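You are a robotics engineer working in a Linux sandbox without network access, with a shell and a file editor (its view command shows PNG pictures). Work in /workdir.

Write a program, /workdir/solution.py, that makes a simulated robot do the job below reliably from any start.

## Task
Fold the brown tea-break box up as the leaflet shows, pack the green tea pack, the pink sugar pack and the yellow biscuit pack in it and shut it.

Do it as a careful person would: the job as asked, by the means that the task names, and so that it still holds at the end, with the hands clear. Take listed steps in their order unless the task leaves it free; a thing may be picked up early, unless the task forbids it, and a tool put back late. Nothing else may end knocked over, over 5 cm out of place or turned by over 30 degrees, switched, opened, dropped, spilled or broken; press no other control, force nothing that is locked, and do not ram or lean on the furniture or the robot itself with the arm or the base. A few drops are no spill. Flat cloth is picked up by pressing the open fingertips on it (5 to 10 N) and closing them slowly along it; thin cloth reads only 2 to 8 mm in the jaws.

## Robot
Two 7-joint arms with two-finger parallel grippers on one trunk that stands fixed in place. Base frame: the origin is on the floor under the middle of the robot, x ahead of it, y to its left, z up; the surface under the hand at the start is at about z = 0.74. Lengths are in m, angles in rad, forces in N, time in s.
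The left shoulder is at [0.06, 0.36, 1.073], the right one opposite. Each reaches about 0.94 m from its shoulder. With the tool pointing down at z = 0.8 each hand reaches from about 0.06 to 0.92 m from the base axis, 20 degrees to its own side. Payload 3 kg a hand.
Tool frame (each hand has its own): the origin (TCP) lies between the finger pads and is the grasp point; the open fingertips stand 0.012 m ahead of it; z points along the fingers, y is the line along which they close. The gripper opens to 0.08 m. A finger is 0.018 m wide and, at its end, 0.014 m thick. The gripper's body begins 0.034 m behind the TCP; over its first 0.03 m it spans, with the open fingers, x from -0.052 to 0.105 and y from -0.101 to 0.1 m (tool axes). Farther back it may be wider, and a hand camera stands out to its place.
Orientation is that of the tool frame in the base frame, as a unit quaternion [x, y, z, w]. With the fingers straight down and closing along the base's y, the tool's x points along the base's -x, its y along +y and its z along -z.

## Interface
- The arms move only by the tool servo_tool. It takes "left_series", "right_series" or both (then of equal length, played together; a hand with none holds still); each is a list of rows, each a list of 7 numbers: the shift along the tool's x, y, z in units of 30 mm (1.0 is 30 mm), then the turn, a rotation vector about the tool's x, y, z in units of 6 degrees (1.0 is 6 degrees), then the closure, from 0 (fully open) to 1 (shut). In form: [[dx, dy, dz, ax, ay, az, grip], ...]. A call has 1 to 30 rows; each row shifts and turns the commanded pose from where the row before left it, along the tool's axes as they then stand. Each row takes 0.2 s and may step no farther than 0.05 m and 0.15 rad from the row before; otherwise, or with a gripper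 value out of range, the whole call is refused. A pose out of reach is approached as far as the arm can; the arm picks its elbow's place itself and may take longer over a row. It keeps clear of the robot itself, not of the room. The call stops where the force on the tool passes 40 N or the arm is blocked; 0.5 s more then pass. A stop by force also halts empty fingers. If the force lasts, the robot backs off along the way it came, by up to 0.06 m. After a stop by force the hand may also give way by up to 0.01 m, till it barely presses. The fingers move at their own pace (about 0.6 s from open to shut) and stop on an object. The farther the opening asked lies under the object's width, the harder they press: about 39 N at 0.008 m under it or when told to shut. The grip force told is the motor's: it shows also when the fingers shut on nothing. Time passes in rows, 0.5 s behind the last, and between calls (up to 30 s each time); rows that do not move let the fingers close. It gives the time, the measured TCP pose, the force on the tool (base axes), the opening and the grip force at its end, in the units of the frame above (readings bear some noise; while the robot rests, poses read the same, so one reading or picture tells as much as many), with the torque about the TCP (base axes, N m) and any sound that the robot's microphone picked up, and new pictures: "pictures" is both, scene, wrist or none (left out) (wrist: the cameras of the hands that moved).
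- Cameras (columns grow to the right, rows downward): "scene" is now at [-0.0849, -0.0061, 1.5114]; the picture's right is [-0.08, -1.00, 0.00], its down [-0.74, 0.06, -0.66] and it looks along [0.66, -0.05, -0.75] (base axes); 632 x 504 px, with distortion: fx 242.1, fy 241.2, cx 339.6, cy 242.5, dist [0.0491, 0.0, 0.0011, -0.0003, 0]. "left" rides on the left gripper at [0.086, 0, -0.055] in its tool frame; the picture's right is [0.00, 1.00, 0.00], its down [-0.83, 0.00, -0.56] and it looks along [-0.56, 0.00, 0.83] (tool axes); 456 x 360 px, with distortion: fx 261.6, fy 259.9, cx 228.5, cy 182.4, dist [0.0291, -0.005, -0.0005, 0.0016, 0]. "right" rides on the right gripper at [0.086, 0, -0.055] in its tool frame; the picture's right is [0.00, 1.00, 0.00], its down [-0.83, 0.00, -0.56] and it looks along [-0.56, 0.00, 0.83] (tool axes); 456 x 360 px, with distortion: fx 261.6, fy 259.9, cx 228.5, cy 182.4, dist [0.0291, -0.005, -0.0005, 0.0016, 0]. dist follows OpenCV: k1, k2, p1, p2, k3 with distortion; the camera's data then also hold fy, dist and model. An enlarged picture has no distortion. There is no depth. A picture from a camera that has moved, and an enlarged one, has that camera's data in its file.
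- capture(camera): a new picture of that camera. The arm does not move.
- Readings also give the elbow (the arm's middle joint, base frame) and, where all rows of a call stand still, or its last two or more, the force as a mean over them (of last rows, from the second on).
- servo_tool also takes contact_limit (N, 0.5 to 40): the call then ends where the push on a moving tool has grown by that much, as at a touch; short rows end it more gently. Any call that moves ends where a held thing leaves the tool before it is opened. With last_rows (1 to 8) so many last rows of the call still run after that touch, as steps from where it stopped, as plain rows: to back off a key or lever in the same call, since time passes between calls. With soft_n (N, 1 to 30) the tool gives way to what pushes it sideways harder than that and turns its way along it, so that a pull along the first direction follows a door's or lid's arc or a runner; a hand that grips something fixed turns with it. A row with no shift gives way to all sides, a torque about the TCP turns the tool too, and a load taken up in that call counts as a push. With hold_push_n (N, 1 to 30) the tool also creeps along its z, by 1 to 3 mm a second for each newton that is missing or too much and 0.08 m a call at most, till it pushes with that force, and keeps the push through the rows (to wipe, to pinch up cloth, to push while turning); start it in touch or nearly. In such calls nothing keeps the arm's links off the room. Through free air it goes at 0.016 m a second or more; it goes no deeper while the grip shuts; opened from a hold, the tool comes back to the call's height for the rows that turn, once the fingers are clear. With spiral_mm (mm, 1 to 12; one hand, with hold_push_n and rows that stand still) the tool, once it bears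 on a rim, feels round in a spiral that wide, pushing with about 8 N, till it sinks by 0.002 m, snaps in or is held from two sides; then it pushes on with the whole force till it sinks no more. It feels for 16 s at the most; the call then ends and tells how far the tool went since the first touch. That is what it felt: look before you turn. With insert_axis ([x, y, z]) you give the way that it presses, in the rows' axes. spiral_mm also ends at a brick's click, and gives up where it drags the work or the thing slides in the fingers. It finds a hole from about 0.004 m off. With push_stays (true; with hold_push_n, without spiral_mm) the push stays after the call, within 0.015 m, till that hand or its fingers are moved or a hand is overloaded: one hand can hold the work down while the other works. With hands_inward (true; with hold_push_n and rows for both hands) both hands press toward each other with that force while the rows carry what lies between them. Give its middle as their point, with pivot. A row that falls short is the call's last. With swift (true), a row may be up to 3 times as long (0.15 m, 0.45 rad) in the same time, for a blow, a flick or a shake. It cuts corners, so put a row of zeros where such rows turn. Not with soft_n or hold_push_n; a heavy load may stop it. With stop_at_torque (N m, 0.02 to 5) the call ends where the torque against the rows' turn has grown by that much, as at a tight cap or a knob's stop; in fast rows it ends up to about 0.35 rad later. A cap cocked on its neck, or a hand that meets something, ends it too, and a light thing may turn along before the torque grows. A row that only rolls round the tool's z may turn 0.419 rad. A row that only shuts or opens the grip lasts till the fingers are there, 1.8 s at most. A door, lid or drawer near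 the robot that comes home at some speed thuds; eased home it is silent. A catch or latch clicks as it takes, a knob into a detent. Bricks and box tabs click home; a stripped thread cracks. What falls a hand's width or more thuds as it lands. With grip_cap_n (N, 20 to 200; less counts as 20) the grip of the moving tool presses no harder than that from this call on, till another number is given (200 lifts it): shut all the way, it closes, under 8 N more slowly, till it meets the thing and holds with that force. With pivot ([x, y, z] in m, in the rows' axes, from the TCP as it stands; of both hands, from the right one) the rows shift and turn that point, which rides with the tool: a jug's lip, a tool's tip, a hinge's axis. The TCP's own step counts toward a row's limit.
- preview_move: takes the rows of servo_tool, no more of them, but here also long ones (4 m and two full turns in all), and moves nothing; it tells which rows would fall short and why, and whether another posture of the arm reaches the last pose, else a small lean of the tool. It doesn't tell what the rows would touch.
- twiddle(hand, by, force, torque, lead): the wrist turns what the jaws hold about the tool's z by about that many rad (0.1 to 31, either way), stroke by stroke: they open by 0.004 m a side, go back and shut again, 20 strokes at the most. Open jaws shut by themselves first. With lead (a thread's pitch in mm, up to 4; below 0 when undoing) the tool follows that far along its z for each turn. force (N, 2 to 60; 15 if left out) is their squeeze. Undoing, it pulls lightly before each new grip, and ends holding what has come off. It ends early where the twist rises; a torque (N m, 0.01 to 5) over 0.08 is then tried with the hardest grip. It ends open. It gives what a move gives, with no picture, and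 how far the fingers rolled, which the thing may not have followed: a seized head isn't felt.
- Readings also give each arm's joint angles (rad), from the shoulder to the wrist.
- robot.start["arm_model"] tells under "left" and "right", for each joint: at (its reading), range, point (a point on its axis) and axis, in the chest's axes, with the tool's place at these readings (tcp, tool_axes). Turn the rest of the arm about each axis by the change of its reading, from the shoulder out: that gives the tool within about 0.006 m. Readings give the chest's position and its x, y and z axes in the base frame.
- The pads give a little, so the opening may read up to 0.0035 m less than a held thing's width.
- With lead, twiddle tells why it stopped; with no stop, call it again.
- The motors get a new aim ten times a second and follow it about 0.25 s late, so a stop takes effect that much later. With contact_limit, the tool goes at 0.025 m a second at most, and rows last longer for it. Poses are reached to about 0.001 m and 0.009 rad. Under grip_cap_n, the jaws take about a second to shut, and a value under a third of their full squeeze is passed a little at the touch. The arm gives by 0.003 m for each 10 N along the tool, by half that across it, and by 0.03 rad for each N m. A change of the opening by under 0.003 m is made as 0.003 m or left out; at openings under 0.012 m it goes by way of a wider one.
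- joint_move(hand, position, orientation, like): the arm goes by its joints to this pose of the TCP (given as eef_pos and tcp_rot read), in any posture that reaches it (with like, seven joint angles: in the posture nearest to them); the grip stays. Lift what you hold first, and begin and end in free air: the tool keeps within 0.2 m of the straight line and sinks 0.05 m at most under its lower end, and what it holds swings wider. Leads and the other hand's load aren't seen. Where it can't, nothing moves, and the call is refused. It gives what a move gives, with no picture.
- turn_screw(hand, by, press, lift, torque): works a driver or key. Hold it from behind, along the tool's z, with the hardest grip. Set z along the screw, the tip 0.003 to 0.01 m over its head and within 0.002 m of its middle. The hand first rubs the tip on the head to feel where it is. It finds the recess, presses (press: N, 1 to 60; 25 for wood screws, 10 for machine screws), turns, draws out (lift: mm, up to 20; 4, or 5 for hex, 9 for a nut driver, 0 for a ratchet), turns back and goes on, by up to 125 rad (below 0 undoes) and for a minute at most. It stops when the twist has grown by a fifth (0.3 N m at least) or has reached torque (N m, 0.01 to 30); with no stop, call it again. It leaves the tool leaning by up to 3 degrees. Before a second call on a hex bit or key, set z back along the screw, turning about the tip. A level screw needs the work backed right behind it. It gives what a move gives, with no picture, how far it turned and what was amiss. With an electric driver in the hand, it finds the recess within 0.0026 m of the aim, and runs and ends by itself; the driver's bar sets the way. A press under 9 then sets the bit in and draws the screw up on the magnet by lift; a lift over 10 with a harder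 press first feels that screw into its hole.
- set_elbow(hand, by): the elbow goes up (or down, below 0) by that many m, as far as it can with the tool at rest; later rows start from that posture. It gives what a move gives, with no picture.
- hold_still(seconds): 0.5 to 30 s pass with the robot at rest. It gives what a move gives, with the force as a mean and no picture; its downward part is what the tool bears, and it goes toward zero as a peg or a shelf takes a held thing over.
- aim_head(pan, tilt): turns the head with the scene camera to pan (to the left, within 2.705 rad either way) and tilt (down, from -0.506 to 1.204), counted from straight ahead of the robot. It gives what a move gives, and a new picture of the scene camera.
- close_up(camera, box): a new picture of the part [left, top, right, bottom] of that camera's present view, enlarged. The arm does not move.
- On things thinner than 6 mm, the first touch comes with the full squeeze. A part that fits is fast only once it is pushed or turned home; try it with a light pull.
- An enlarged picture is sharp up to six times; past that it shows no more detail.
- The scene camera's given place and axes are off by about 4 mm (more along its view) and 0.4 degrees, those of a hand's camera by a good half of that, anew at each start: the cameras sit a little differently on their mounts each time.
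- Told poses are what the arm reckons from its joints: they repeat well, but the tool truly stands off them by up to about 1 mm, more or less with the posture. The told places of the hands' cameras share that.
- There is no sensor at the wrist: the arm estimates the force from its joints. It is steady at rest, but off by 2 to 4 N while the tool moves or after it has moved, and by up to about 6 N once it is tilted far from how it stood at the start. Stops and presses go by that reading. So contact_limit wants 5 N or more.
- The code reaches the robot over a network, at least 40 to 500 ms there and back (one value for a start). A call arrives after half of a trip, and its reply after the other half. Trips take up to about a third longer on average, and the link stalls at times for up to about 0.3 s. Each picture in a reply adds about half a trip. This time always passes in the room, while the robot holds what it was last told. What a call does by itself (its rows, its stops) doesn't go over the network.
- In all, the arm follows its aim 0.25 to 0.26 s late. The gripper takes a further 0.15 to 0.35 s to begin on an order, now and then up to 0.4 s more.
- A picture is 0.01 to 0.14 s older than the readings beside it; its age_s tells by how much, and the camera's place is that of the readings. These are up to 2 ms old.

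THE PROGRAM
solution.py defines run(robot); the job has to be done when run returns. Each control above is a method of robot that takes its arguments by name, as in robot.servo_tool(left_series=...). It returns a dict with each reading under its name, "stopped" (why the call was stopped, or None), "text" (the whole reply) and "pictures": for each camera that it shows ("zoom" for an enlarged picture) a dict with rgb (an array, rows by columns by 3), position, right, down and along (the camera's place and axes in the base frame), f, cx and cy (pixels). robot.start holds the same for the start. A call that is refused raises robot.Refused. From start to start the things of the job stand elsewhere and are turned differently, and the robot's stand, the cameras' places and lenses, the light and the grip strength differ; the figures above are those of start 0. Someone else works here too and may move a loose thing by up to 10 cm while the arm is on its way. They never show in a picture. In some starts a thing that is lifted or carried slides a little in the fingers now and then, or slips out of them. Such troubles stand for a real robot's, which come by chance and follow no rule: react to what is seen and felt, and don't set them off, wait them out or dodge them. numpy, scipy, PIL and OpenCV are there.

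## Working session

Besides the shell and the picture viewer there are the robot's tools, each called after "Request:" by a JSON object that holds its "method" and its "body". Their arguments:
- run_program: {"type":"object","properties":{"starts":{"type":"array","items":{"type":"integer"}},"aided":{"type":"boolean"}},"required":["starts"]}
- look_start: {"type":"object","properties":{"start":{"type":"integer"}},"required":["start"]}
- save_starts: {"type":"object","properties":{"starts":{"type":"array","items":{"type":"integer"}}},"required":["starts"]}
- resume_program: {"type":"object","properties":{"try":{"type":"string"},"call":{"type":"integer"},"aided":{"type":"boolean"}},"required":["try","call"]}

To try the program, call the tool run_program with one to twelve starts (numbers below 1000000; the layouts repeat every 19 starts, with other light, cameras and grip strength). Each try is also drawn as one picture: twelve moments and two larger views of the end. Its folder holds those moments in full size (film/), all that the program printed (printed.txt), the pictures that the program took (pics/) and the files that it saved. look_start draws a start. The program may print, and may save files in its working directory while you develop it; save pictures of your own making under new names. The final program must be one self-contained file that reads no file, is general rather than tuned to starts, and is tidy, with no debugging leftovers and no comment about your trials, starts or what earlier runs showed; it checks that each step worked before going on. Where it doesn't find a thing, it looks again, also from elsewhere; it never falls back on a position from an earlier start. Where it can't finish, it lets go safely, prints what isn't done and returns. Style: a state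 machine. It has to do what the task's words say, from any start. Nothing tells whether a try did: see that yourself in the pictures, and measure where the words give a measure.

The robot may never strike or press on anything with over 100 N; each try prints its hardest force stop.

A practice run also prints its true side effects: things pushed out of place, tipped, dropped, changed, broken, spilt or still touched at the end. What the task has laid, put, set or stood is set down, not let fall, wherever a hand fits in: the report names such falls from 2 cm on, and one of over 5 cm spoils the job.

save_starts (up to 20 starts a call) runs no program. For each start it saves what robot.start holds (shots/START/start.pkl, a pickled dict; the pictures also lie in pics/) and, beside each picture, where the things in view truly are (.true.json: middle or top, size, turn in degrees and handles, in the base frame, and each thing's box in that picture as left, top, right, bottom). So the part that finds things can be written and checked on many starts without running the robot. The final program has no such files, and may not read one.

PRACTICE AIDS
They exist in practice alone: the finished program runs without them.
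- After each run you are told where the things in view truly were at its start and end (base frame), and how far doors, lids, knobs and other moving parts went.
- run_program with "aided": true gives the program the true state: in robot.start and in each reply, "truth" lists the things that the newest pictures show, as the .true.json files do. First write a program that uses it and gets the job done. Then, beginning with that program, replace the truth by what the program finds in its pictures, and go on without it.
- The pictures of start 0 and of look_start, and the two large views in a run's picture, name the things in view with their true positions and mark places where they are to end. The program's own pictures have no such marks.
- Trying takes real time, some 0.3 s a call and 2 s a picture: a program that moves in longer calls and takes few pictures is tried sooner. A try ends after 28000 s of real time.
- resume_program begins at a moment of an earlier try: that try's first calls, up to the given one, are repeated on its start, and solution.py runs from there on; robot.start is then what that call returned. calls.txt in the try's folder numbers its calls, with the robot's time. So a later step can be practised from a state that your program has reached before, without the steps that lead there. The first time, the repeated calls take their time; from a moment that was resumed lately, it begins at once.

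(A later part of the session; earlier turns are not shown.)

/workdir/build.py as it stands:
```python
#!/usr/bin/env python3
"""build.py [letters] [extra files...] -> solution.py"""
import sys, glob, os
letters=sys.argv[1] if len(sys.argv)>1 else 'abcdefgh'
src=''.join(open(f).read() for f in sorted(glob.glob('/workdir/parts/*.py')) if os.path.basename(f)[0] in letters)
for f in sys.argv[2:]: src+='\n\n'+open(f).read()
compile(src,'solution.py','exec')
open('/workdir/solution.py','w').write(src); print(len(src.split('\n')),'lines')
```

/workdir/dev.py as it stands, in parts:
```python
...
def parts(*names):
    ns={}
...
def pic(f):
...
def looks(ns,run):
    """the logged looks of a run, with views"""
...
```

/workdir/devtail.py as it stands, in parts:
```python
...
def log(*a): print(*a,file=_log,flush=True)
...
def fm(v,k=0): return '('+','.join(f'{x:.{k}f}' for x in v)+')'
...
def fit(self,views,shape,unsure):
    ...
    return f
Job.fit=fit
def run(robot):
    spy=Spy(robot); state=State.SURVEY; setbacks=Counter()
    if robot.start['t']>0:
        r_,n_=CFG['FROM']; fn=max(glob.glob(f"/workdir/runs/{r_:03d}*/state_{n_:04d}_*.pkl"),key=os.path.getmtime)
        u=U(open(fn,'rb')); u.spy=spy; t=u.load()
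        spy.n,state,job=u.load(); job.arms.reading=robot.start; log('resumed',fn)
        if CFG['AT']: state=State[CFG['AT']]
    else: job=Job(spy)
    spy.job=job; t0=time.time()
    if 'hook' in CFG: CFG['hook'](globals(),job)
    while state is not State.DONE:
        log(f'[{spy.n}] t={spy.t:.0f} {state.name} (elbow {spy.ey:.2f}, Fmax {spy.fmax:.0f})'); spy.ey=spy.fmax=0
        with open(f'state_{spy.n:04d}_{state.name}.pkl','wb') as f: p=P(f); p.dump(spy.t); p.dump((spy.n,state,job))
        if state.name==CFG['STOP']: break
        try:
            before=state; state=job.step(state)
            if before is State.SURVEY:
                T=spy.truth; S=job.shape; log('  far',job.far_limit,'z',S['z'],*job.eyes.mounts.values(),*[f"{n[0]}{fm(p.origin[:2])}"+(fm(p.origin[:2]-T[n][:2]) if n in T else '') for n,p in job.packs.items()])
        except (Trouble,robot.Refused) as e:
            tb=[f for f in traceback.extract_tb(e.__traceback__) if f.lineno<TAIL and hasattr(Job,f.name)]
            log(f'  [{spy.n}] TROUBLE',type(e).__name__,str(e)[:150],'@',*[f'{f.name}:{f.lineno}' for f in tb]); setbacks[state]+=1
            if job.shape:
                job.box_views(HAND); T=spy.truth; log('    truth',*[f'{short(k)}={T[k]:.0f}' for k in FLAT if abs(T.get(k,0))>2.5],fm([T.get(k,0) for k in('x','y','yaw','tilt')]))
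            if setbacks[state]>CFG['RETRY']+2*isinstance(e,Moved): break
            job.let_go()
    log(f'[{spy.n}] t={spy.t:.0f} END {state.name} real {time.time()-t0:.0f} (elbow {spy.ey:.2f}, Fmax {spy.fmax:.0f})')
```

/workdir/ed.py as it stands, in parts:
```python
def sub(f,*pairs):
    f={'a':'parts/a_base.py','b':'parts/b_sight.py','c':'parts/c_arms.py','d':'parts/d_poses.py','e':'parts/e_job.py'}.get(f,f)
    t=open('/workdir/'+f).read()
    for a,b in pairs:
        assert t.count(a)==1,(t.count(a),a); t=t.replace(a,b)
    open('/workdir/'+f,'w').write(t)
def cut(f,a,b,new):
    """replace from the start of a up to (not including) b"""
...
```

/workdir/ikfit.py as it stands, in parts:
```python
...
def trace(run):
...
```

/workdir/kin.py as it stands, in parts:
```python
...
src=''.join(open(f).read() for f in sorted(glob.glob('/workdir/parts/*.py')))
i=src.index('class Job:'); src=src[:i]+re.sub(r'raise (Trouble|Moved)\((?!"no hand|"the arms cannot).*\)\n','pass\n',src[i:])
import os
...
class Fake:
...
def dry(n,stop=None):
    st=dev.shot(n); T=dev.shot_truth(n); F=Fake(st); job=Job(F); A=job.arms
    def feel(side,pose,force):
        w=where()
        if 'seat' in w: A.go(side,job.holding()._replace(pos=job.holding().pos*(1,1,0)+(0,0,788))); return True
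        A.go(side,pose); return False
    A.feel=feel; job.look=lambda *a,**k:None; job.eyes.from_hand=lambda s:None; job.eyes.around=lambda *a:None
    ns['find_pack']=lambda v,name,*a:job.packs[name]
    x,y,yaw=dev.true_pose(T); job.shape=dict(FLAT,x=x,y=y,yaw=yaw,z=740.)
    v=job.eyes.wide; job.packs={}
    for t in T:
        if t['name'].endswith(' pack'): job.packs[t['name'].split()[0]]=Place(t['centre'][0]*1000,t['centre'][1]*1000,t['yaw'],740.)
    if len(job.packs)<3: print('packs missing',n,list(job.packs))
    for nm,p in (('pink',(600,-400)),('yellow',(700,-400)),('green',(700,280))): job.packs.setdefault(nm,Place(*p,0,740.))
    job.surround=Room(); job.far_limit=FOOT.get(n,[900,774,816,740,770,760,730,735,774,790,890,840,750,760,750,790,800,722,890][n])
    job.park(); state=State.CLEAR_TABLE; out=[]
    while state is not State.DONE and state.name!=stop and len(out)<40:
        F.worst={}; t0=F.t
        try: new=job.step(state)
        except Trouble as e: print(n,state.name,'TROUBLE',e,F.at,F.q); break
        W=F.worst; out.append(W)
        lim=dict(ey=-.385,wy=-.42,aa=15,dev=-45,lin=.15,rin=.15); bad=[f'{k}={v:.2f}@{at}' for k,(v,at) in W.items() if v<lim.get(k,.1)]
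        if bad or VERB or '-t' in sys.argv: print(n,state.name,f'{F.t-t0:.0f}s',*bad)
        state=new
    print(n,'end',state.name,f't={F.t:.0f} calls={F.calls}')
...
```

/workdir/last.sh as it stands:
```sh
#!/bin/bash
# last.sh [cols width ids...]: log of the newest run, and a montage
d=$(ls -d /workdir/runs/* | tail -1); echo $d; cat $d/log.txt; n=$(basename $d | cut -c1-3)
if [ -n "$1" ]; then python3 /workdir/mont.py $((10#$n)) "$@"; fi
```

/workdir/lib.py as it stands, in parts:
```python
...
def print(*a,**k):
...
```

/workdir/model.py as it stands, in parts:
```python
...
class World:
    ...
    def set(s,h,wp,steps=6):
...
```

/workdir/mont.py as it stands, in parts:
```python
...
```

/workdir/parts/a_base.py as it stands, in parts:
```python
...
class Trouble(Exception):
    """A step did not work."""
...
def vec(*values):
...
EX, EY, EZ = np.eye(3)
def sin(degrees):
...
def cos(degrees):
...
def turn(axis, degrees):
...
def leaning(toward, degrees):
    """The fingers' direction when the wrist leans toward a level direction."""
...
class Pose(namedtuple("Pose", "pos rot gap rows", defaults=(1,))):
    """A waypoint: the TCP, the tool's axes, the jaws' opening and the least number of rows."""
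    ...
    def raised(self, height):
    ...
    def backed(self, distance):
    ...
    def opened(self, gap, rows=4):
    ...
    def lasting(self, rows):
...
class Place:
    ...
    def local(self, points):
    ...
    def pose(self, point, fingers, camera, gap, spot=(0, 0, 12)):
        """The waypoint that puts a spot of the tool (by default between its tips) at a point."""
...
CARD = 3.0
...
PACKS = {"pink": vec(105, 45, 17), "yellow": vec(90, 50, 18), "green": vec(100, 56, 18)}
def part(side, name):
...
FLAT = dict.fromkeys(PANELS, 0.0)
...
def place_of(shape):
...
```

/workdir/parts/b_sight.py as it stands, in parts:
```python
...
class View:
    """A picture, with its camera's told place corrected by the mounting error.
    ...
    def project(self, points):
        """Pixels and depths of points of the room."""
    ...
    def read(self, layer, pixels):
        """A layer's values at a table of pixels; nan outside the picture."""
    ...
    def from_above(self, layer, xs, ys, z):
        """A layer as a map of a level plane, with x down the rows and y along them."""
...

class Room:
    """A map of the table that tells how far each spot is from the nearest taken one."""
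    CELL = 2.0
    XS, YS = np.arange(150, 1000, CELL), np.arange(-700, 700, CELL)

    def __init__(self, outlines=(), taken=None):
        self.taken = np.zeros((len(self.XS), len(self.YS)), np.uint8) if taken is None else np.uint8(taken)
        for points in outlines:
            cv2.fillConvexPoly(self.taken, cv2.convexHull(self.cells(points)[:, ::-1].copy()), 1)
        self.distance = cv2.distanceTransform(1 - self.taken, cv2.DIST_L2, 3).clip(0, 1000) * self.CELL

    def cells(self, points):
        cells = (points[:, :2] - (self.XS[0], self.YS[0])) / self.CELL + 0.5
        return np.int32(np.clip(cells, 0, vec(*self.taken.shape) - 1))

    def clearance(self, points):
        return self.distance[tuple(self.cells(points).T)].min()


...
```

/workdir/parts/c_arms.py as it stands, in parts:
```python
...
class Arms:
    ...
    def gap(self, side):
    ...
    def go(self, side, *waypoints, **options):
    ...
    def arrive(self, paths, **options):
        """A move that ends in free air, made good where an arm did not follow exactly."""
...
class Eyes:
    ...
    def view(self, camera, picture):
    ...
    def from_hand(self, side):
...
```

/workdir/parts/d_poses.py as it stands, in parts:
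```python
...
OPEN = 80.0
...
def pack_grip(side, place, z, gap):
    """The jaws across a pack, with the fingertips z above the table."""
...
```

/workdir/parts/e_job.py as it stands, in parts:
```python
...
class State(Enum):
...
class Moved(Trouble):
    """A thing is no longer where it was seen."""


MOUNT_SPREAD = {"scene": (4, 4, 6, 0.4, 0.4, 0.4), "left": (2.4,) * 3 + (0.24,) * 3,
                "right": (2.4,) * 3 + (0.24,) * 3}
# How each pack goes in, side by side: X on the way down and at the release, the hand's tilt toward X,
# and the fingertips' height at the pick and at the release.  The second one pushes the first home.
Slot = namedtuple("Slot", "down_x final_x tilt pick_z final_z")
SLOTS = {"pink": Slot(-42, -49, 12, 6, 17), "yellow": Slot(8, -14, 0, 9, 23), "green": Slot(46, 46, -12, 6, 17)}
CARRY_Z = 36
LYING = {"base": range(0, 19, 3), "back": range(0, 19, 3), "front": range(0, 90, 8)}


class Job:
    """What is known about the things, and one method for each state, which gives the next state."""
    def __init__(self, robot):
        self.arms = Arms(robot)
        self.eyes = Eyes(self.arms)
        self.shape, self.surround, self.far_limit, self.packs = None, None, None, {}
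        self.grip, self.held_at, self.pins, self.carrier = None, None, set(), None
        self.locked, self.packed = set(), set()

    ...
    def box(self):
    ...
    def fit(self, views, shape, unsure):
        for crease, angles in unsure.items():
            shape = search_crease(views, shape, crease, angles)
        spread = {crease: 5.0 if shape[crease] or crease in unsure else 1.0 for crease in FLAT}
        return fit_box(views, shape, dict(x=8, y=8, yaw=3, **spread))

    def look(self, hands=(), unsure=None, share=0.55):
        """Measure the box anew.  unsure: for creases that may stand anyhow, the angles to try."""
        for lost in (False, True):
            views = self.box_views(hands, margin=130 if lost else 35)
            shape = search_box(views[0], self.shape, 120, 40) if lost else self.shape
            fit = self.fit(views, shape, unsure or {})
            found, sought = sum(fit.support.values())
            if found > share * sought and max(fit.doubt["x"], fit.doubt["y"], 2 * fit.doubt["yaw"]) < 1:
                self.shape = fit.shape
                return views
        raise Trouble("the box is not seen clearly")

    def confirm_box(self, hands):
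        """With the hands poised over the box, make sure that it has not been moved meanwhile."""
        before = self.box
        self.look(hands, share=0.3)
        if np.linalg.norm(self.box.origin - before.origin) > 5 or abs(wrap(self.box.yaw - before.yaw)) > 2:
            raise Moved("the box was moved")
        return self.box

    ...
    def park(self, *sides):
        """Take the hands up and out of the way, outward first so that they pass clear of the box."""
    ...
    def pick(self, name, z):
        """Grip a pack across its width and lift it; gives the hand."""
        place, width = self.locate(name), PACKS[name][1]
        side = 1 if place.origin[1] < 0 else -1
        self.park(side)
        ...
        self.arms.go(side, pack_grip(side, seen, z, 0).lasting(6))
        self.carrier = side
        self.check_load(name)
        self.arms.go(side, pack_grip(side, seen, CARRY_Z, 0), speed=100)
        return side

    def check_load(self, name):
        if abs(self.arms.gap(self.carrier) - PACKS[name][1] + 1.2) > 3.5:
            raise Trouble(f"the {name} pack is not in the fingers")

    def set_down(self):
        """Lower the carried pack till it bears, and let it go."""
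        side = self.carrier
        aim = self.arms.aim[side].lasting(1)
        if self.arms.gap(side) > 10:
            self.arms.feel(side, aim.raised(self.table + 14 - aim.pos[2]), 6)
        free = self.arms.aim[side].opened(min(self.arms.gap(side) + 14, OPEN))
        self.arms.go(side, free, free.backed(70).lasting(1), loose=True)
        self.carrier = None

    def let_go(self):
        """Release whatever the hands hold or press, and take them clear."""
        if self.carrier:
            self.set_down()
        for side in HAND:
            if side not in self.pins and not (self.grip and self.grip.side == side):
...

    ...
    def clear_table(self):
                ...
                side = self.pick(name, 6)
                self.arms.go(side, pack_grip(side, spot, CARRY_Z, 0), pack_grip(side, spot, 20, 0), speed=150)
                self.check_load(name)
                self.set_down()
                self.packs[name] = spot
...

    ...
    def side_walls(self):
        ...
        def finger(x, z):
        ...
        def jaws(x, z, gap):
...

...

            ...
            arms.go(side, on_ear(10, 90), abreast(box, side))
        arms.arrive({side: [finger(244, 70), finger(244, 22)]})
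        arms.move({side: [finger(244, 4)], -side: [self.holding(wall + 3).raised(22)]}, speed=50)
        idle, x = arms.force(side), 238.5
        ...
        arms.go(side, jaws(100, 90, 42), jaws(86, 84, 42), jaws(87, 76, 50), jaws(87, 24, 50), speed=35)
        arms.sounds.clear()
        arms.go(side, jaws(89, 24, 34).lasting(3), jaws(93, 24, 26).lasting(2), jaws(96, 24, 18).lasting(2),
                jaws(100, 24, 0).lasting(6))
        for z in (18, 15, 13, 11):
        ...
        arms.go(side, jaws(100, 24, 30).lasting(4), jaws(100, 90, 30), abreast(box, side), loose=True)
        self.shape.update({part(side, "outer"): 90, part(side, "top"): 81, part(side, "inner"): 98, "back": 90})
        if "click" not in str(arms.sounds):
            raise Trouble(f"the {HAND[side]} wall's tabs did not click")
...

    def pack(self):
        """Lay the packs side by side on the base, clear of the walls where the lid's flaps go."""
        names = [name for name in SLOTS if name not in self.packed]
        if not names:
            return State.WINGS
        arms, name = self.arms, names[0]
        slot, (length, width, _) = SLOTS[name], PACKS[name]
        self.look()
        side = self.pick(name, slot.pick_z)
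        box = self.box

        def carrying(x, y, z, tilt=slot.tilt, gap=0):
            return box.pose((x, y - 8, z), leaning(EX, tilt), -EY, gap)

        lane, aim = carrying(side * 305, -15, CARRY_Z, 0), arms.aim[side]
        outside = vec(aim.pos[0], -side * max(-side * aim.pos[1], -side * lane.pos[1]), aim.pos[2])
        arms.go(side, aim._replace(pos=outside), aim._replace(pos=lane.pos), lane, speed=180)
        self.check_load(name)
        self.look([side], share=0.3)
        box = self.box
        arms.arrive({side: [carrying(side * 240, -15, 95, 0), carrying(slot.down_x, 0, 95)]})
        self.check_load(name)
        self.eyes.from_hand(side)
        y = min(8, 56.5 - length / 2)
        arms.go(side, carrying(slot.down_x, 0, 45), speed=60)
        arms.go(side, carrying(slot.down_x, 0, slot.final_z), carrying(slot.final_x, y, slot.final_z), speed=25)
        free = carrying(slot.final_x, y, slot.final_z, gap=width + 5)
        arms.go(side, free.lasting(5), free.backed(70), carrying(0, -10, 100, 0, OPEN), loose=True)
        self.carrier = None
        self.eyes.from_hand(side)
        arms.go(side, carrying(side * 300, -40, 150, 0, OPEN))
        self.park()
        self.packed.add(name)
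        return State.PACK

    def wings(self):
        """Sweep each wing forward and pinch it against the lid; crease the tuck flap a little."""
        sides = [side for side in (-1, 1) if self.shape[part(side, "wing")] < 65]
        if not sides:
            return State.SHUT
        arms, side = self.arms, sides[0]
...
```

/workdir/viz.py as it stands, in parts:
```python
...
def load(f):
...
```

```bash
cd /workdir; ./last.sh
```

```text
/workdir/runs/076_start1
resumed /workdir/runs/075_start1/state_0113_EARS.pkl
[113] t=208 EARS (elbow 0.00, Fmax 0)
   [115] elbow right (0.04,-0.34,1.40) t=209.8
  [116] look 2132/2212 d0.3,0.2,0.1 (451,20,-90) err(-0.3,0.4,0.2) F=62/62 B=98/96 lBe=-38/-37 rBe=-38
  [119] look 1428/1472 d0.4,0.3,0.1 (451,21,-90) err(0.0,0.6,0.2) F=63/62 B=98/96 lBe=-38/-37 rBe=-38
  [128] look 1484/1648 d0.3,0.3,0.1 (531,49,-90) err(-0.4,-0.3,0.3) F=80/80 B=93/91 lBe=-38/-37 rBe=-37
  [146] look 1604/1812 d0.4,0.2,0.1 (532,49,-90) err(-0.2,-0.1,0.3) F=79/79 B=85/84 K=3 lBe=-38/-37 rBe=86 rFe=87/89
[146] t=269 EARS (elbow -0.36, Fmax 17)
   [150] elbow left (0.04,0.32,1.40) t=276.8
   [151] elbow right (0.03,-0.35,1.40) t=280.1
  [152] look 2104/2200 d0.4,0.2,0.1 (530,50,-90) err(0.4,-0.0,0.2) F=69/70 B=86/84 L=-3 K=3 lBe=-38/-37 rBe=85 rFe=87
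  [155] look 1632/1720 d0.3,0.3,0.1 (530,50,-90) err(0.1,0.2,0.1) F=69/70 B=87/84 L=-4/-0 K=3/0 lBe=-38 rBe=85/85 rFe=88/89
  [164] look 1384/1584 d0.3,0.3,0.1 (529,-51,-90) err(-0.8,0.4,-0.5) F=79/80 B=88/86 L=-4/-0 K=3 lBe=-37 rBe=85/84 rFe=88/89
  [182] look 1628/1776 d0.3,0.3,0.1 (533,-52,-92) err(-0.9,0.4,-0.7) F=78/79 B=85/84 K=3 lBe=83 lFe=87/90 rO=-4/0 rBe=85/84 rFe=86/88
[182] t=341 EARS (elbow -0.35, Fmax 18)
[182] t=341 SIDE_WALLS (elbow 0.00, Fmax 0)
  [186] look 1640/1816 d0.3,0.3,0.1 (533,-52,-92) err(-0.2,0.4,-0.6) F=78/79 B=85/84 K=3 lBe=82 lFe=86/90 rO=-5/0 rBe=86/84 rFe=86/88
   [204] heard click, click
[206] t=379 SIDE_WALLS (elbow -0.31, Fmax 31)
   [210] elbow left (0.04,0.32,1.40) t=387.3
   [211] elbow right (0.03,-0.34,1.40) t=390.0
  [212] look 1644/1868 d0.5,0.3,0.1 (530,-52,-90) err(-0.1,0.1,-0.5) F=90/90 B=89/88 rBe=85/84 rFe=87/88
  [215] look 1464/1784 d0.3,0.3,0.1 (530,-52,-90) err(-0.2,-0.2,-0.4) F=90/90 B=90/88 rBe=85 rFe=88/88
  [226] look 1708/1852 d0.2,0.2,0.1 (530,50,-90) err(-0.6,-0.4,-0.3) F=90/90 B=89/88 rBe=85 rFe=86
   [238] heard click, click
   [242] elbow right (0.04,-0.35,1.40) t=436.8
   [248] elbow left (0.04,0.32,1.40) t=447.0
[248] t=447 SIDE_WALLS (elbow -0.35, Fmax 29)
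[248] t=447 PACK (elbow 0.00, Fmax 0)
  [249] look 1496/1636 d1.5,0.2,0.1 (531,2,-90) err(0.2,0.5,-0.0) F=90/90 B=91
  [250] look 1684/1840 d1.6,0.2,0.1 (532,2,-90) err(1.5,0.5,-0.1) F=92/90 B=91
  [250] TROUBLE Trouble the box is not seen clearly @ step:1576 pack:1460 look:1011
    truth F=90 B=88 lO=90 lT=82 lI=98 lBe=90 lFe=90 rO=90 rT=80 rBe=84 rFe=90 (531,1,-90,0)
[253] t=447 END PACK real 558 (elbow 0.00, Fmax 0)
```

```bash
cd /workdir; python3 - <<'E'
from ed import *
sub('e',("""        spread = {crease: 5.0 if shape[crease] or crease in unsure else 1.0 for crease in FLAT}
""","""        fast = {part(side, name) for side in self.locked for name in WALL_PARTS}
        fast |= {"front", "back"} if self.locked else set()
        spread = {crease: 5.0 if shape[crease] and crease not in fast or crease in unsure else 1.0 for crease in FLAT}
"""),
("""        self.shape.update({part(side, "outer"): 90, part(side, "top"): 81, part(side, "inner"): 98, "back": 90})
""","""        self.shape.update({part(side, name): angle for name, angle in WALL_PARTS.items()}, back=89)
"""),
("CARRY_Z = 36\n","CARRY_Z = 36\nWALL_PARTS = {\"outer\": 90, \"top\": 81, \"inner\": 98, \"front ear\": 90, \"back ear\": 90}  # of a locked side\n"),
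("""max(fit.doubt["x"], fit.doubt["y"], 2 * fit.doubt["yaw"]) < 1:""","""max(fit.doubt["x"], fit.doubt["y"], 2 * fit.doubt["yaw"]) < 2:"""))
E
cat > cfg.py <<'E'
STOP=None
FROM=(76,248)
VERBOSE=1
E
./build.py abcde devtail.py; ls runs/076_start1/state*; grep -n "^248\|^ *248" runs/076_start1/calls.txt; sed -n 245,256p runs/076_start1/calls.txt | cut -c1-150
```

```text
1698 lines
runs/076_start1/state_0113_EARS.pkl
runs/076_start1/state_0146_EARS.pkl
runs/076_start1/state_0182_EARS.pkl
runs/076_start1/state_0182_SIDE_WALLS.pkl
runs/076_start1/state_0206_SIDE_WALLS.pkl
runs/076_start1/state_0248_PACK.pkl
runs/076_start1/state_0248_SIDE_WALLS.pkl
248:248 447.0 s joint_move
245 440.2 s servo_tool
246 443.9 s servo_tool
247 444.8 s servo_tool
248 447.0 s joint_move
249 447.1 s close_up
250 447.4 s close_up
251 447.8 s close_up
252 447.9 s capture
253 448.0 s capture
```

Request:
{"method": "resume_program", "body": {"try": "076_start1", "call": 248, "aided": true}}

```text
start 1: the program ran to its end; ended at 527 s after 58 calls; force stops 1, the hardest at 40 N; side effects: tp tea is still touched; tp biscuits is still touched; picture: runs/077_start1/film.png
truly, at the start (base frame, m): brown tea-break box middle [0.456, 0.022, 0.741], turned -88.0 degrees; green tea pack middle [0.764, 0.262, 0.749], turned 165.0 degrees; brown tea-break box inside top [0.46, 0.022, 0.743], turned -88.0 degrees; pink sugar pack middle [0.527, -0.311, 0.748], turned -104.0 degrees; yellow biscuit pack middle [0.62, -0.225, 0.749], turned 92.0 degrees; brown tea-break box right lid wing middle [0.639, -0.088, 0.741], turned to 0.0 degrees (shut 90.0, open 0.0); brown tea-break box right inner wall middle [0.462, -0.182, 0.741], turned to 0.0 degrees (shut 90.0, open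 0.0); brown tea-break box right back ear middle [0.549, -0.102, 0.741], turned to 0.0 degrees (shut 90.0, open 0.0); brown tea-break box left back ear middle [0.541, 0.15, 0.741], turned to 0.0 degrees (shut 90.0, open 0.0); brown tea-break box right wall top middle [0.461, -0.148, 0.741], turned to 0.0 degrees (shut 90.0, open 0.0); brown tea-break box left lid wing middle [0.633, 0.142, 0.741], turned to 0.0 degrees (shut 90.0, open 0.0); brown tea-break box left outer wall middle [0.452, 0.157, 0.741], turned to -0.0 degrees (shut 90.0, open 0.0); brown tea-break box left wall top middle [0.451, 0.191, 0.741], turned to 0.0 degrees (shut 90.0, open 0.0); brown tea-break box back wall middle [0.547, 0.024, 0.741], turned to -0.0 degrees (shut 90.0, open 0.0); brown tea-break box right outer wall middle [0.46, -0.113, 0.741], turned to -0.0 degrees (shut 90.0, open 0.0); brown tea-break box left inner wall middle [0.45, 0.226, 0.741], turned to 0.0 degrees (shut 90.0, open 0.0)
truly, at the end (base frame, m): brown tea-break box middle [0.531, 0.001, 0.741], turned -90.0 degrees; green tea pack middle [0.53, -0.045, 0.767], turned 179.0 degrees; pink sugar pack middle [0.534, 0.063, 0.751], turned -180.0 degrees; yellow biscuit pack middle [0.538, 0.015, 0.752], turned 0.0 degrees; brown tea-break box right inner wall middle [0.531, -0.096, 0.775], turned to 98.7 degrees (shut 90.0, open 0.0); brown tea-break box right outer wall middle [0.531, -0.103, 0.773], turned to 89.6 degrees (shut 90.0, open 0.0); brown tea-break box right wall top middle [0.531, -0.1, 0.805], turned to 80.6 degrees (shut 90.0, open 0.0); brown tea-break box front wall middle [0.472, 0.0, 0.773], turned to 90.0 degrees (shut 90.0, open 0.0); brown tea-break box back wall middle [0.59, 0.001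, 0.773], turned to 89.3 degrees (shut 90.0, open 0.0); brown tea-break box lid middle [0.591, 0.001, 0.862], turned to 0.6 degrees (shut 90.0, open 0.0); brown tea-break box right lid wing middle [0.591, -0.115, 0.863], turned to 1.0 degrees (shut 90.0, open 0.0); brown tea-break box left inner wall middle [0.53, 0.097, 0.775], turned to 98.7 degrees (shut 90.0, open 0.0); brown tea-break box left wall top middle [0.53, 0.101, 0.805], turned to 80.5 degrees (shut 90.0, open 0.0); brown tea-break box left outer wall middle [0.53, 0.104, 0.773], turned to 89.6 degrees (shut 90.0, open 0.0); brown tea-break box tuck flap middle [0.591, 0.001, 0.947], turned to 0.0 degrees (shut 90.0, open 0.0); brown tea-break box left lid wing middle [0.59, 0.116, 0.863], turned to 1.2 degrees (shut 90.0, open 0.0)
truly, parts that move: brown tea-break box right lid wing turns from 90 (shut) to 0 (open) degrees: 0 at the start, 0 to 1.2 on the way, 1 at the end; brown tea-break box right inner wall turns from 90 (shut) to 0 (open) degrees: 0 at the start, 0 to 108.7 on the way, 98.7 at the end; brown tea-break box right back ear turns from 90 (shut) to 0 (open) degrees: 0 at the start, -36.9 to 145.6 on the way, 89.5 at the end; brown tea-break box left back ear turns from 90 (shut) to 0 (open) degrees: 0 at the start, -37.3 to 144.1 on the way, 89.5 at the end; brown tea-break box right wall top turns from 90 (shut) to 0 (open) degrees: 0 at the start, 0 to 98.1 on the way, 80.6 at the end; brown tea-break box left lid wing turns from 90 (shut) to 0 (open) degrees: 0 at the start, 0 to 8.7 on the way, 1.2 at the end; brown tea-break box left outer wall turns from 90 (shut) to 0 (open) degrees: -0 at the start, -0 to 90.3 on the way, 89.6 at the end; brown tea-break box left wall top turns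 from 90 (shut) to 0 (open) degrees: 0 at the start, -0.6 to 98.2 on the way, 80.5 at the end
```

```bash
cd /workdir; ./last.sh
```

```text
/workdir/runs/077_start1
resumed /workdir/runs/076_start1/state_0248_PACK.pkl
[248] t=448 PACK (elbow 0.00, Fmax 0)
  [249] look 1516/1680 d0.9,0.2,0.1 (530,1,-90) err(-0.3,0.2,-0.2) F=90/90 B=90
  [259] look 1532/1684 d0.8,0.2,0.1 (530,1,-90) err(-0.3,0.2,-0.2) F=90/90 B=90/89
   [268] elbow right (0.04,-0.34,1.40) t=476.9
[268] t=477 PACK (elbow -0.36, Fmax 2)
  [269] look 1528/1684 d0.8,0.2,0.1 (530,1,-90) err(-0.2,0.1,-0.2) F=90/90 B=90 p(-50,2,11)/0/0
  [279] look 1520/1676 d0.8,0.2,0.1 (530,1,-90) err(-0.2,0.2,-0.2) F=90/90 B=90/89 p(-50,2,11)/0/0
   [288] elbow right (0.03,-0.35,1.40) t=506.5
[288] t=506 PACK (elbow -0.36, Fmax 3)
  [289] look 1536/1680 d0.8,0.2,0.1 (530,1,-90) err(-0.1,0.1,-0.2) F=90/90 B=91 y(-14,6,12)/0/0 p(-62,3,11)/0/0
  [299] look 1532/1676 d0.8,0.2,0.1 (530,1,-90) err(-0.1,0.2,-0.2) F=90/90 B=91/89 y(-14,6,12)/0/0 p(-62,3,11)/0/0
   [303] stopped stopped in row 8 (left hand): the force on the tool passed its limit at 40 N (the readings are from after the 
  [303] TROUBLE Stopped stopped in row 8 (left hand): the force on the tool passed its limit at 40 N (the readings are from after the stop); the commanded pose is now the mea @ step:1579 pack:1481
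    truth F=90 B=89 lO=90 lT=80 lI=99 lBe=90 lFe=90 rO=90 rT=81 rI=99 rBe=90 rFe=90 (531,1,-90,0)
[306] t=527 END PACK real 142 (elbow -0.35, Fmax 3)
```

```bash
cd /workdir; cat runs/077_start1/moves.txt | cut -c1-200; ls runs/077_start1/pics/*.png | xargs -n1 basename | tr '\n' ' '; rm -f /tmp/m.png; python3 mont.py 77 4 420 4:6 10:12 -4:
```

```text
   [251] Lpack:1464>pick:1144 r(369.3,-1.2,64.6) F(-0,-0,-0) g79.6 j2.5,0.0,0.4,-1.3 e-0.36
   [253] Lpack:1464>pick:1149 r(368.9,0.3,31.5) F(1,-1,1) g79.6 j2.5,0.0,0.3,-1.3 e-0.36
   [254] Lpack:1464>pick:1150 r(368.8,0.3,6.3) F(1,-1,1) g79.6 j2.5,0.0,0.2,-1.3 e-0.36
   [255] Lpack:1464>pick:1152 r(368.9,0.2,6.2) F(2,-1,1) g44.3 j2.5,0.0,0.2,-1.3 e-0.36
   [256] Lpack:1464>pick:1155 r(368.9,-0.5,36.7) F(-0,-0,-0) g44.3 j2.5,0.0,0.3,-1.3 e-0.36
   [257] Lpack:1472 r(304.9,-22.9,36.2) F(1,-1,0) g44.3 j2.5,0.3,0.3,-0.1 e-0.30
   [260] Lpack:1476 r(-42.5,-8.9,94.8) F(-0,-2,0) g44.3 j2.1,0.4,0.5,0.4 e-0.21
   [262] Lpack:1480 r(-41.9,-7.8,44.6) F(0,-0,0) g44.3 j2.0,0.4,0.4,0.3 e-0.20
   [263] Lpack:1481 r(-48.7,-4.7,16.5) F(-0,-2,0) g44.3 j2.0,0.4,0.4,0.3 e-0.19
   [264] Lpack:1483 r(-0.1,-18.0,100.0) F(-0,-0,0) g79.9 j2.1,0.2,0.6,0.6 e-0.21
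   [266] Lpack:1486 r(300.3,-48.5,150.0) F(-0,-1,0) g79.9 j2.7,-0.0,0.5,0.2 e-0.36
   [267] Lpack:1487>park:1054 r(300.3,-48.3,150.0) F(-0,-2,1) g79.9 j2.6,-0.0,0.5,0.2 e-0.36
   [271] Lpack:1464>pick:1144 r(228.9,112.2,64.8) F(-1,-0,0) g79.9 j2.0,-0.2,0.6,-1.3 e-0.34
   [273] Lpack:1464>pick:1149 r(227.7,112.1,31.9) F(-0,-0,2) g79.9 j2.0,-0.2,0.5,-1.3 e-0.33
   [274] Lpack:1464>pick:1150 r(228.3,111.2,8.9) F(-2,-1,1) g79.9 j2.0,-0.2,0.5,-1.2 e-0.33
   [275] Lpack:1464>pick:1152 r(228.4,111.2,8.8) F(-2,-1,1) g48.6 j2.0,-0.2,0.5,-1.2 e-0.33
   [276] Lpack:1464>pick:1155 r(227.9,111.3,35.8) F(0,0,-1) g48.6 j2.0,-0.2,0.5,-1.3 e-0.33
   [277] Lpack:1472 r(304.4,-22.8,36.1) F(-0,-1,0) g48.6 j2.5,0.1,0.3,0.0 e-0.32
   [280] Lpack:1476 r(6.6,-7.7,95.3) F(1,-0,0) g48.6 j2.1,0.1,0.6,0.6 e-0.23
   [282] Lpack:1480 r(7.6,-7.1,45.2) F(0,-0,-1) g48.6 j2.1,0.1,0.5,0.6 e-0.21
   [283] Lpack:1481 r(-14.4,0.2,22.7) F(-1,-1,-0) g48.6 j2.0,0.1,0.5,0.6 e-0.19
   [284] Lpack:1483 r(-0.1,-17.4,99.6) F(-1,-0,1) g79.6 j2.1,0.0,0.6,0.6 e-0.23
   [286] Lpack:1486 r(299.9,-47.8,149.8) F(0,-0,0) g79.6 j2.6,-0.0,0.6,0.2 e-0.35
   [287] Lpack:1487>park:1054 r(299.3,-47.8,149.5) F(0,-1,0) g79.6 j2.6,-0.0,0.6,0.2 e-0.36
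   [291] Lpack:1464>pick:1144 l(-265.4,227.7,64.8) F(0,-2,-0) g79.9 j1.5,-0.4,0.8,0.1 e0.38
   [293] Lpack:1464>pick:1149 l(-266.0,226.7,32.9) F(-1,-2,1) g79.9 j1.5,-0.4,0.8,0.1 e0.38
   [294] Lpack:1464>pick:1150 l(-265.7,226.0,6.5) F(-1,-2,1) g79.9 j1.5,-0.4,0.8,0.1 e0.37
   [295] Lpack:1464>pick:1152 l(-265.8,226.0,6.6) F(-1,-2,1) g54.0 j1.5,-0.4,0.8,0.1 e0.37
   [296] Lpack:1464>pick:1155 l(-266.1,225.9,36.0) F(0,-0,-0) g54.0 j1.5,-0.4,0.8,0.1 e0.38
   [297] Lpack:1472 l(-305.1,-22.7,36.4) F(1,-3,-1) g54.0 j2.5,-0.4,0.3,0.4 e0.38
   [300] Lpack:1476 l(46.7,-8.6,95.7) F(1,-1,-1) g54.0 j2.1,-0.2,0.5,0.8 e0.28
   [302] Lpack:1480 l(45.8,-8.2,44.8) F(-1,-1,0) g54.0 j2.1,-0.3,0.4,0.8 e0.27
   [303] Lpack:1481 l(46.2,-6.8,28.7) F(-1,-2,2) g54.0 j2.0,-0.3,0.4,0.8 e0.26
293_zoom.png 294_zoom.png 296_right.png 302_zoom.png 303_right.png 306_right.png 310_right.png 314_zoom.png 315_zoom.png 317_right.png 324_zoom.png 325_right.png 327_right.png 331_right.png 335_zoom.png 336_zoom.png 338_left.png 345_zoom.png 346_left.png 348_left.png 351_zoom.png 352_left.png 353_right.png 8 (1680, 666)
```

View /tmp/m.png

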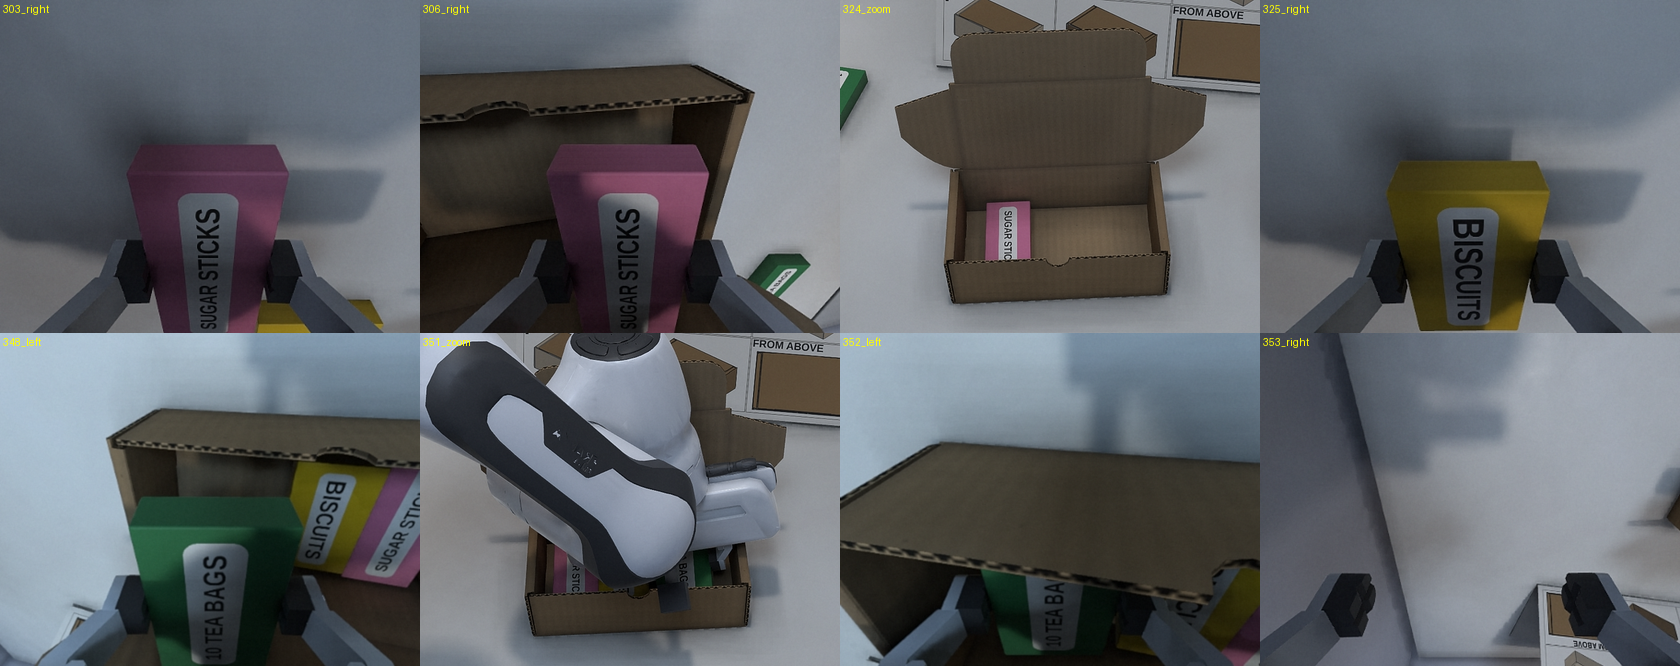

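```bash
cd /workdir; rm -f /tmp/m.png; python3 mont.py 77 4 420 2 6 12 13 14 15
```

```text
6 (1680, 666)
```

View /tmp/m.png

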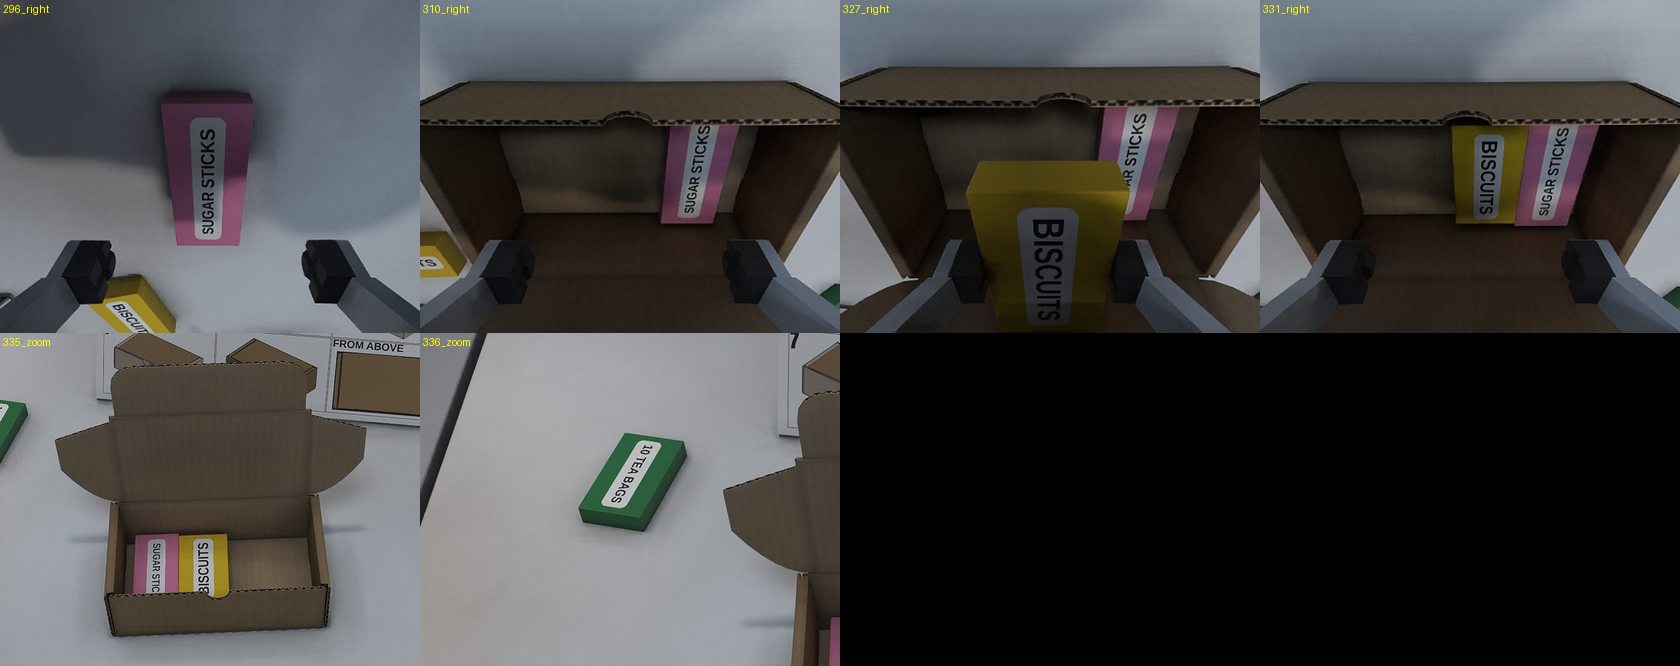

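```bash
cd /workdir; python3 - <<'E'
from ed import *
sub('b',('''class Room:
''','''def pack_in_hand(view, name, tool, middle):
    """How far a gripped pack has slid from its middle's place in the tool: along x and z, and its pitch."""
    patches = cv2.morphologyEx(np.uint8(view.colours[name]), cv2.MORPH_OPEN, np.ones((3, 3)))
    contours = cv2.findContours(patches, cv2.RETR_EXTERNAL, cv2.CHAIN_APPROX_NONE)[0]
    pixels = max(contours, key=cv2.contourArea, default=np.zeros((1, 1, 2)))[:, 0]
    ways = vec(*((sin(a), -cos(a)) for a in (*range(-96, 97, 8), -100, 100))).T
    edges = vec(*product(np.linspace(-0.1, 0.5, 60), (-0.5, 0.5), (-0.5, 0.5))) * PACKS[name]

    def misses(values):
        x, z, pitch = values
        model = view.project(tool.pos + (edges @ turn(EY, pitch).T + middle + (x, 0, z)) @ tool.rot.T)[0]
        sideways = pixels[:, 0].min() + pixels[:, 0].max() - model[:, 0].min() - model[:, 0].max()
        model = model[model[:, 1] <= max(view.height, model[:, 1].min())] + (sideways / 2, 0)
        return (model @ ways).max(axis=0) - (pixels @ ways).max(axis=0)

    return least_squares(misses, (0, 0, 0)).x


def pack_in_box(view, name, box):
    """The span along X and the back end of a pack that lies in the box, or None."""
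    xs, ys = (np.arange(middle - 130, middle + 130.0) for middle in box.origin[:2])
    mask = np.uint8(view.from_above(view.colours[name], xs, ys, box.origin[2] + CARD + PACKS[name][2]) > 0.5)
    rows, columns = np.nonzero(cv2.morphologyEx(mask, cv2.MORPH_OPEN, np.ones((4, 4))))
    x, y, _ = box.local(np.column_stack([xs[rows], ys[columns], 0 * rows])).T
    inside = (abs(x) < 100) & (abs(y - 20) < 80)
    return (x[inside].min(), x[inside].max(), y[inside].max()) if inside.sum() > 400 else None


class Room:
'''))
E
cat > t3.py <<'E'
import dev, numpy as np, pickle, glob
ns=dev.parts(); globals().update(ns)
L=pickle.load(open('runs/077_start1/looks.pkl','rb')); M=L[-1]['mounts']; print(M)
import ikfit
T=ikfit.trace('077')
def tool(pic,side):
    best=None
    for n,name,k,r in T:
        R=Rotation.from_quat(r[side+'_tcp_rot']).as_matrix(); p=np.array(r[side+'_eef_pos'])*1000
        d=np.linalg.norm(p+R@vec(86,0,-55)-pic['position']*1000)
        if best is None or d<best[0]: best=(d,Pose(p,R,0))
    return best[1]
for f,name,z in (('303_right','pink',6),('306_right','pink',6),('325_right','yellow',9),('327_right','yellow',9),('346_left','green',6),('348_left','green',6)):
    p=dev.pic(f'runs/077_start1/pics/{f}.png'); side=f[4:]; v=View(side,p,M,np.zeros((0,4)))
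    print(f,pack_in_hand(v,name,tool(p,side),vec(-8,0,12+z-PACKS[name][2]/2)))
for f in ('314_zoom','335_zoom'):
    v=View('scene',dev.pic(f'runs/077_start1/pics/{f}.png'),M,np.zeros((0,4)))
    print([pack_in_box(v,n,place_of(L[-1]['fit'])) for n in PACKS])
E
python3 t3.py
```

```text
{'scene': array([ 3.7,  3.9, -0.5, -0. , -0. ,  0.1]), 'left': array([-1.4, -2. , -5.3,  0.1, -0.1,  0. ]), 'right': array([ 1.5, -0.8,  3. , -0.1,  0.1,  0.1])}
303_right [2.34 0.54 0.15]
306_right [2.43 0.35 0.36]
325_right [ 0.26  0.96 -0.59]
327_right [ 1.31  0.06 -2.48]
346_left [-2.41  2.43 -0.96]
348_left [-1.71  3.14  0.58]
[(np.float64(-74.21295679481426), np.float64(-27.91350995483229), np.float64(55.85166387032346)), None, None]
[(np.float64(-85.22929331579599), np.float64(-40.91340029850369), np.float64(56.83111880133885)), (np.float64(-40.12288239920646), np.float64(10.823292162487087), np.float64(53.003660266359894)), None]
```

```bash
cd /workdir; python3 - <<'E'
from ed import *
sub('b',('''def pack_in_hand(view, name, tool, middle):
    """How far a gripped pack has slid from its middle's place in the tool: along x and z, and its pitch."""''',
'''def pack_in_hand(view, name, tool):
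    """Where a gripped pack's middle is along the tool's x and z, and how it is pitched."""'''),
("edges @ turn(EY, pitch).T + middle + (x, 0, z))","edges @ turn(EY, pitch).T + (x, 0, z))"),
("least_squares(misses, (0, 0, 0)).x","least_squares(misses, (-8, 10, 1)).x"))
sub('e',('"green": Slot(46, 46, -12, 6, 17)}','"green": Slot(45.5, 45.5, -7, 9, 28.5)}'),
("CARRY_Z = 36\n","CARRY_Z = 38\n# A carried pack: the hand, how the pack sat in it at first, and the way back to where it lay.\nLoad = namedtuple(\"Load\", \"side name seat way_back\")\n"),
("self.grip, self.held_at, self.pins, self.carrier = None, None, set(), None","self.grip, self.held_at, self.pins, self.load = None, None, set(), None"),
("def look(self, hands=(), unsure=None, share=0.55):","def look(self, hands=(), unsure=None):"),
("found > share * sought","found > 0.6 * sought"),
("""        self.carrier = side
        self.check_load(name)
        self.arms.go(side, pack_grip(side, seen, CARRY_Z, 0), speed=100)
        return side

    def check_load(self, name):
        if abs(self.arms.gap(self.carrier) - PACKS[name][1] + 1.2) > 3.5:
            raise Trouble(f"the {name} pack is not in the fingers")

    def set_down(self):
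        \"\"\"Lower the carried pack till it bears, and let it go.\"\"\"
        side = self.carrier
        aim = self.arms.aim[side].lasting(1)
        if self.arms.gap(side) > 10:
            self.arms.feel(side, aim.raised(self.table + 14 - aim.pos[2]), 6)
        free = self.arms.aim[side].opened(min(self.arms.gap(side) + 14, OPEN))
        self.arms.go(side, free, free.backed(70).lasting(1), loose=True)
        self.carrier = None
""","""        self.load = Load(side, name, np.zeros(3), [])
        self.load = self.load._replace(seat=self.slip())
        self.carry(pack_grip(side, seen, CARRY_Z, 0), speed=100)
        return side

    def loaded(self):
        return abs(self.arms.gap(self.load.side) - PACKS[self.load.name][1] + 1.2) < 3.5

    def slip(self):
        \"\"\"How far the carried pack has slid along the tool's x and z, and how far it has pitched.\"\"\"
        side, name, seat, _ = self.load
        if not self.loaded():
            raise Slipped(f"the {name} pack is not in the fingers")
        return pack_in_hand(self.eyes.from_hand(side), name, self.arms.pose(side)) - seat

    def carry(self, *waypoints, **options):
        side, name, _, way_back = self.load
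        self.arms.arrive({side: waypoints}, loose=True, **options)
        if not self.loaded():
            raise Slipped(f"the {name} pack slipped out of the fingers")
        way_back += waypoints

    def set_down(self):
        \"\"\"Lower the carried pack till it bears on the table, and let it go.\"\"\"
        side, arms = self.load.side, self.arms
        aim = arms.aim[side].lasting(1)
        if self.loaded():
            with suppress(Stopped):
                arms.go(side, aim.raised(self.table + 14 - aim.pos[2]), speed=20, contact_limit=6)
        free = arms.aim[side].opened(min(arms.gap(side) + 14, OPEN))
        self.load = None
        arms.go(side, free, free.backed(70).lasting(1), loose=True)
"""),
("""        if self.carrier:
            self.set_down()
""","""        if self.load:
            if self.loaded():
                self.arms.go(self.load.side, *self.load.way_back[::-1] or [self.arms.aim[self.load.side]], loose=True)
            self.set_down()
"""),
("""                self.arms.go(side, pack_grip(side, spot, CARRY_Z, 0), pack_grip(side, spot, 20, 0), speed=150)
                self.check_load(name)
""","""                self.carry(pack_grip(side, spot, CARRY_Z, 0), speed=150)
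"""),
('''    """A thing is no longer where it was seen."""
''','''    """A thing is no longer where it was seen."""


class Slipped(Trouble):
    """A thing slid in the fingers or out of them."""
'''),
("""        arms.sounds.clear()
        arms.go(side, jaws(89""","""        arms.go(side, jaws(89"""),
("""        arms.arrive({side: [finger(244, 70), finger(244, 22)]})
""","""        arms.sounds.clear()
        arms.arrive({side: [finger(244, 70), finger(244, 22)]})
"""))
cut('e','    def pack(self):','    def wings(self):','''    def pack(self):
        """Lay the packs side by side on the base, clear of the walls where the lid's flaps go."""
        self.park()
        view = self.look()[0]
        spans = {name: pack_in_box(view, name, self.box) for name in SLOTS}
        self.packed = {name for name in SLOTS if spans[name]}
        for name in self.packed:
            left, right, back = spans[name]
            if max(-left, right) > 90 or back - PACKS[name][0] < -53:
                print("in the way", name, spans[name])
        if len(self.packed) == len(SLOTS):
            return State.WINGS
        arms, name = self.arms, next(name for name in SLOTS if name not in self.packed)
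        slot, (length, width, _) = SLOTS[name], PACKS[name]
        side = self.pick(name, slot.pick_z)
        box = self.box

        def carrying(x, y, z, tilt=slot.tilt, gap=0):
            return box.pose((x, y - 8, z), leaning(EX, tilt), -EY, gap)

        lane, aim = carrying(side * 305, -15, CARRY_Z, 0), arms.aim[side]
        outside = vec(aim.pos[0], -side * max(-side * aim.pos[1], -side * lane.pos[1]), aim.pos[2])
        self.carry(aim._replace(pos=outside), aim._replace(pos=lane.pos), lane, speed=180)
        self.look([side])
        box = self.box
        self.carry(carrying(side * 240, -15, 100, 0), carrying(slot.down_x, 0, 100))
        forward, down, pitch = self.slip()
        if abs(forward) > 12 or abs(down) > 6 or abs(pitch) > 8:
            raise Slipped(f"the {name} pack slid in the fingers")
        y, z = min(8, 56.5 - length / 2) + forward, slot.final_z + max(down, 0)
        arms.go(side, carrying(slot.down_x, forward, 85))
        if not arms.feel(side, carrying(slot.down_x, forward, z), 8):
            arms.feel(side, carrying(slot.final_x, y, z), 8)
        elif arms.pose(side).pos[2] > self.table + 65:
            raise Slipped(f"the {name} pack came down on the rim")
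        free = arms.aim[side].opened(width + 5, 5)
        self.load = None
        arms.go(side, free, free.backed(70).lasting(1), carrying(0, -10, 100, 0, OPEN),
                carrying(side * 300, -40, 150, 0, OPEN), loose=True)
        return State.PACK

''')
t=open('parts/e_job.py').read().replace(', share=0.3','')
open('parts/e_job.py','w').write(t)
sub('devtail.py',("Job.fit=fit\n","""Job.fit=fit
_slip=Job.slip
def slip(self):
    s=_slip(self); log('   slip',self.load.name,fm(s,1)); return s
Job.slip=slip
"""),("2*isinstance(e,Moved)","2*isinstance(e,(Moved,Slipped))"))
sub('kin.py',("raise (Trouble|Moved)","raise (Trouble|Moved|Slipped)"),("job.look=lambda *a,**k:None","job.look=lambda *a,**k:[None]; ns['pack_in_hand']=lambda *a:np.zeros(3); ns['pack_in_box']=lambda v,name,b:(0,0,55) if name in picked else None; picked=set(); pk=job.pick; job.pick=lambda name,z:(picked.add(name) if job.locked else 0,pk(name,z))[1]"))
E
cat > cfg.py <<'E'
STOP=None
FROM=(76,248)
VERBOSE=1
def hook(g,job): job.load=None
E
python3 kin.py 1 -t | tail -12; ./build.py abcde devtail.py
```

```text
1 SIDE_WALLS 36s aa=9.66@side_walls:1485
1 SIDE_WALLS 64s aa=11.15@side_walls:1485
1 SIDE_WALLS 0s
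1 PACK 23s
1 PACK 27s
1 PACK 25s
1 PACK 3s
1 WINGS 50s
1 WINGS 44s
1 WINGS 0s
1 SHUT 66s
1 end DONE t=650 calls=248
1757 lines
```

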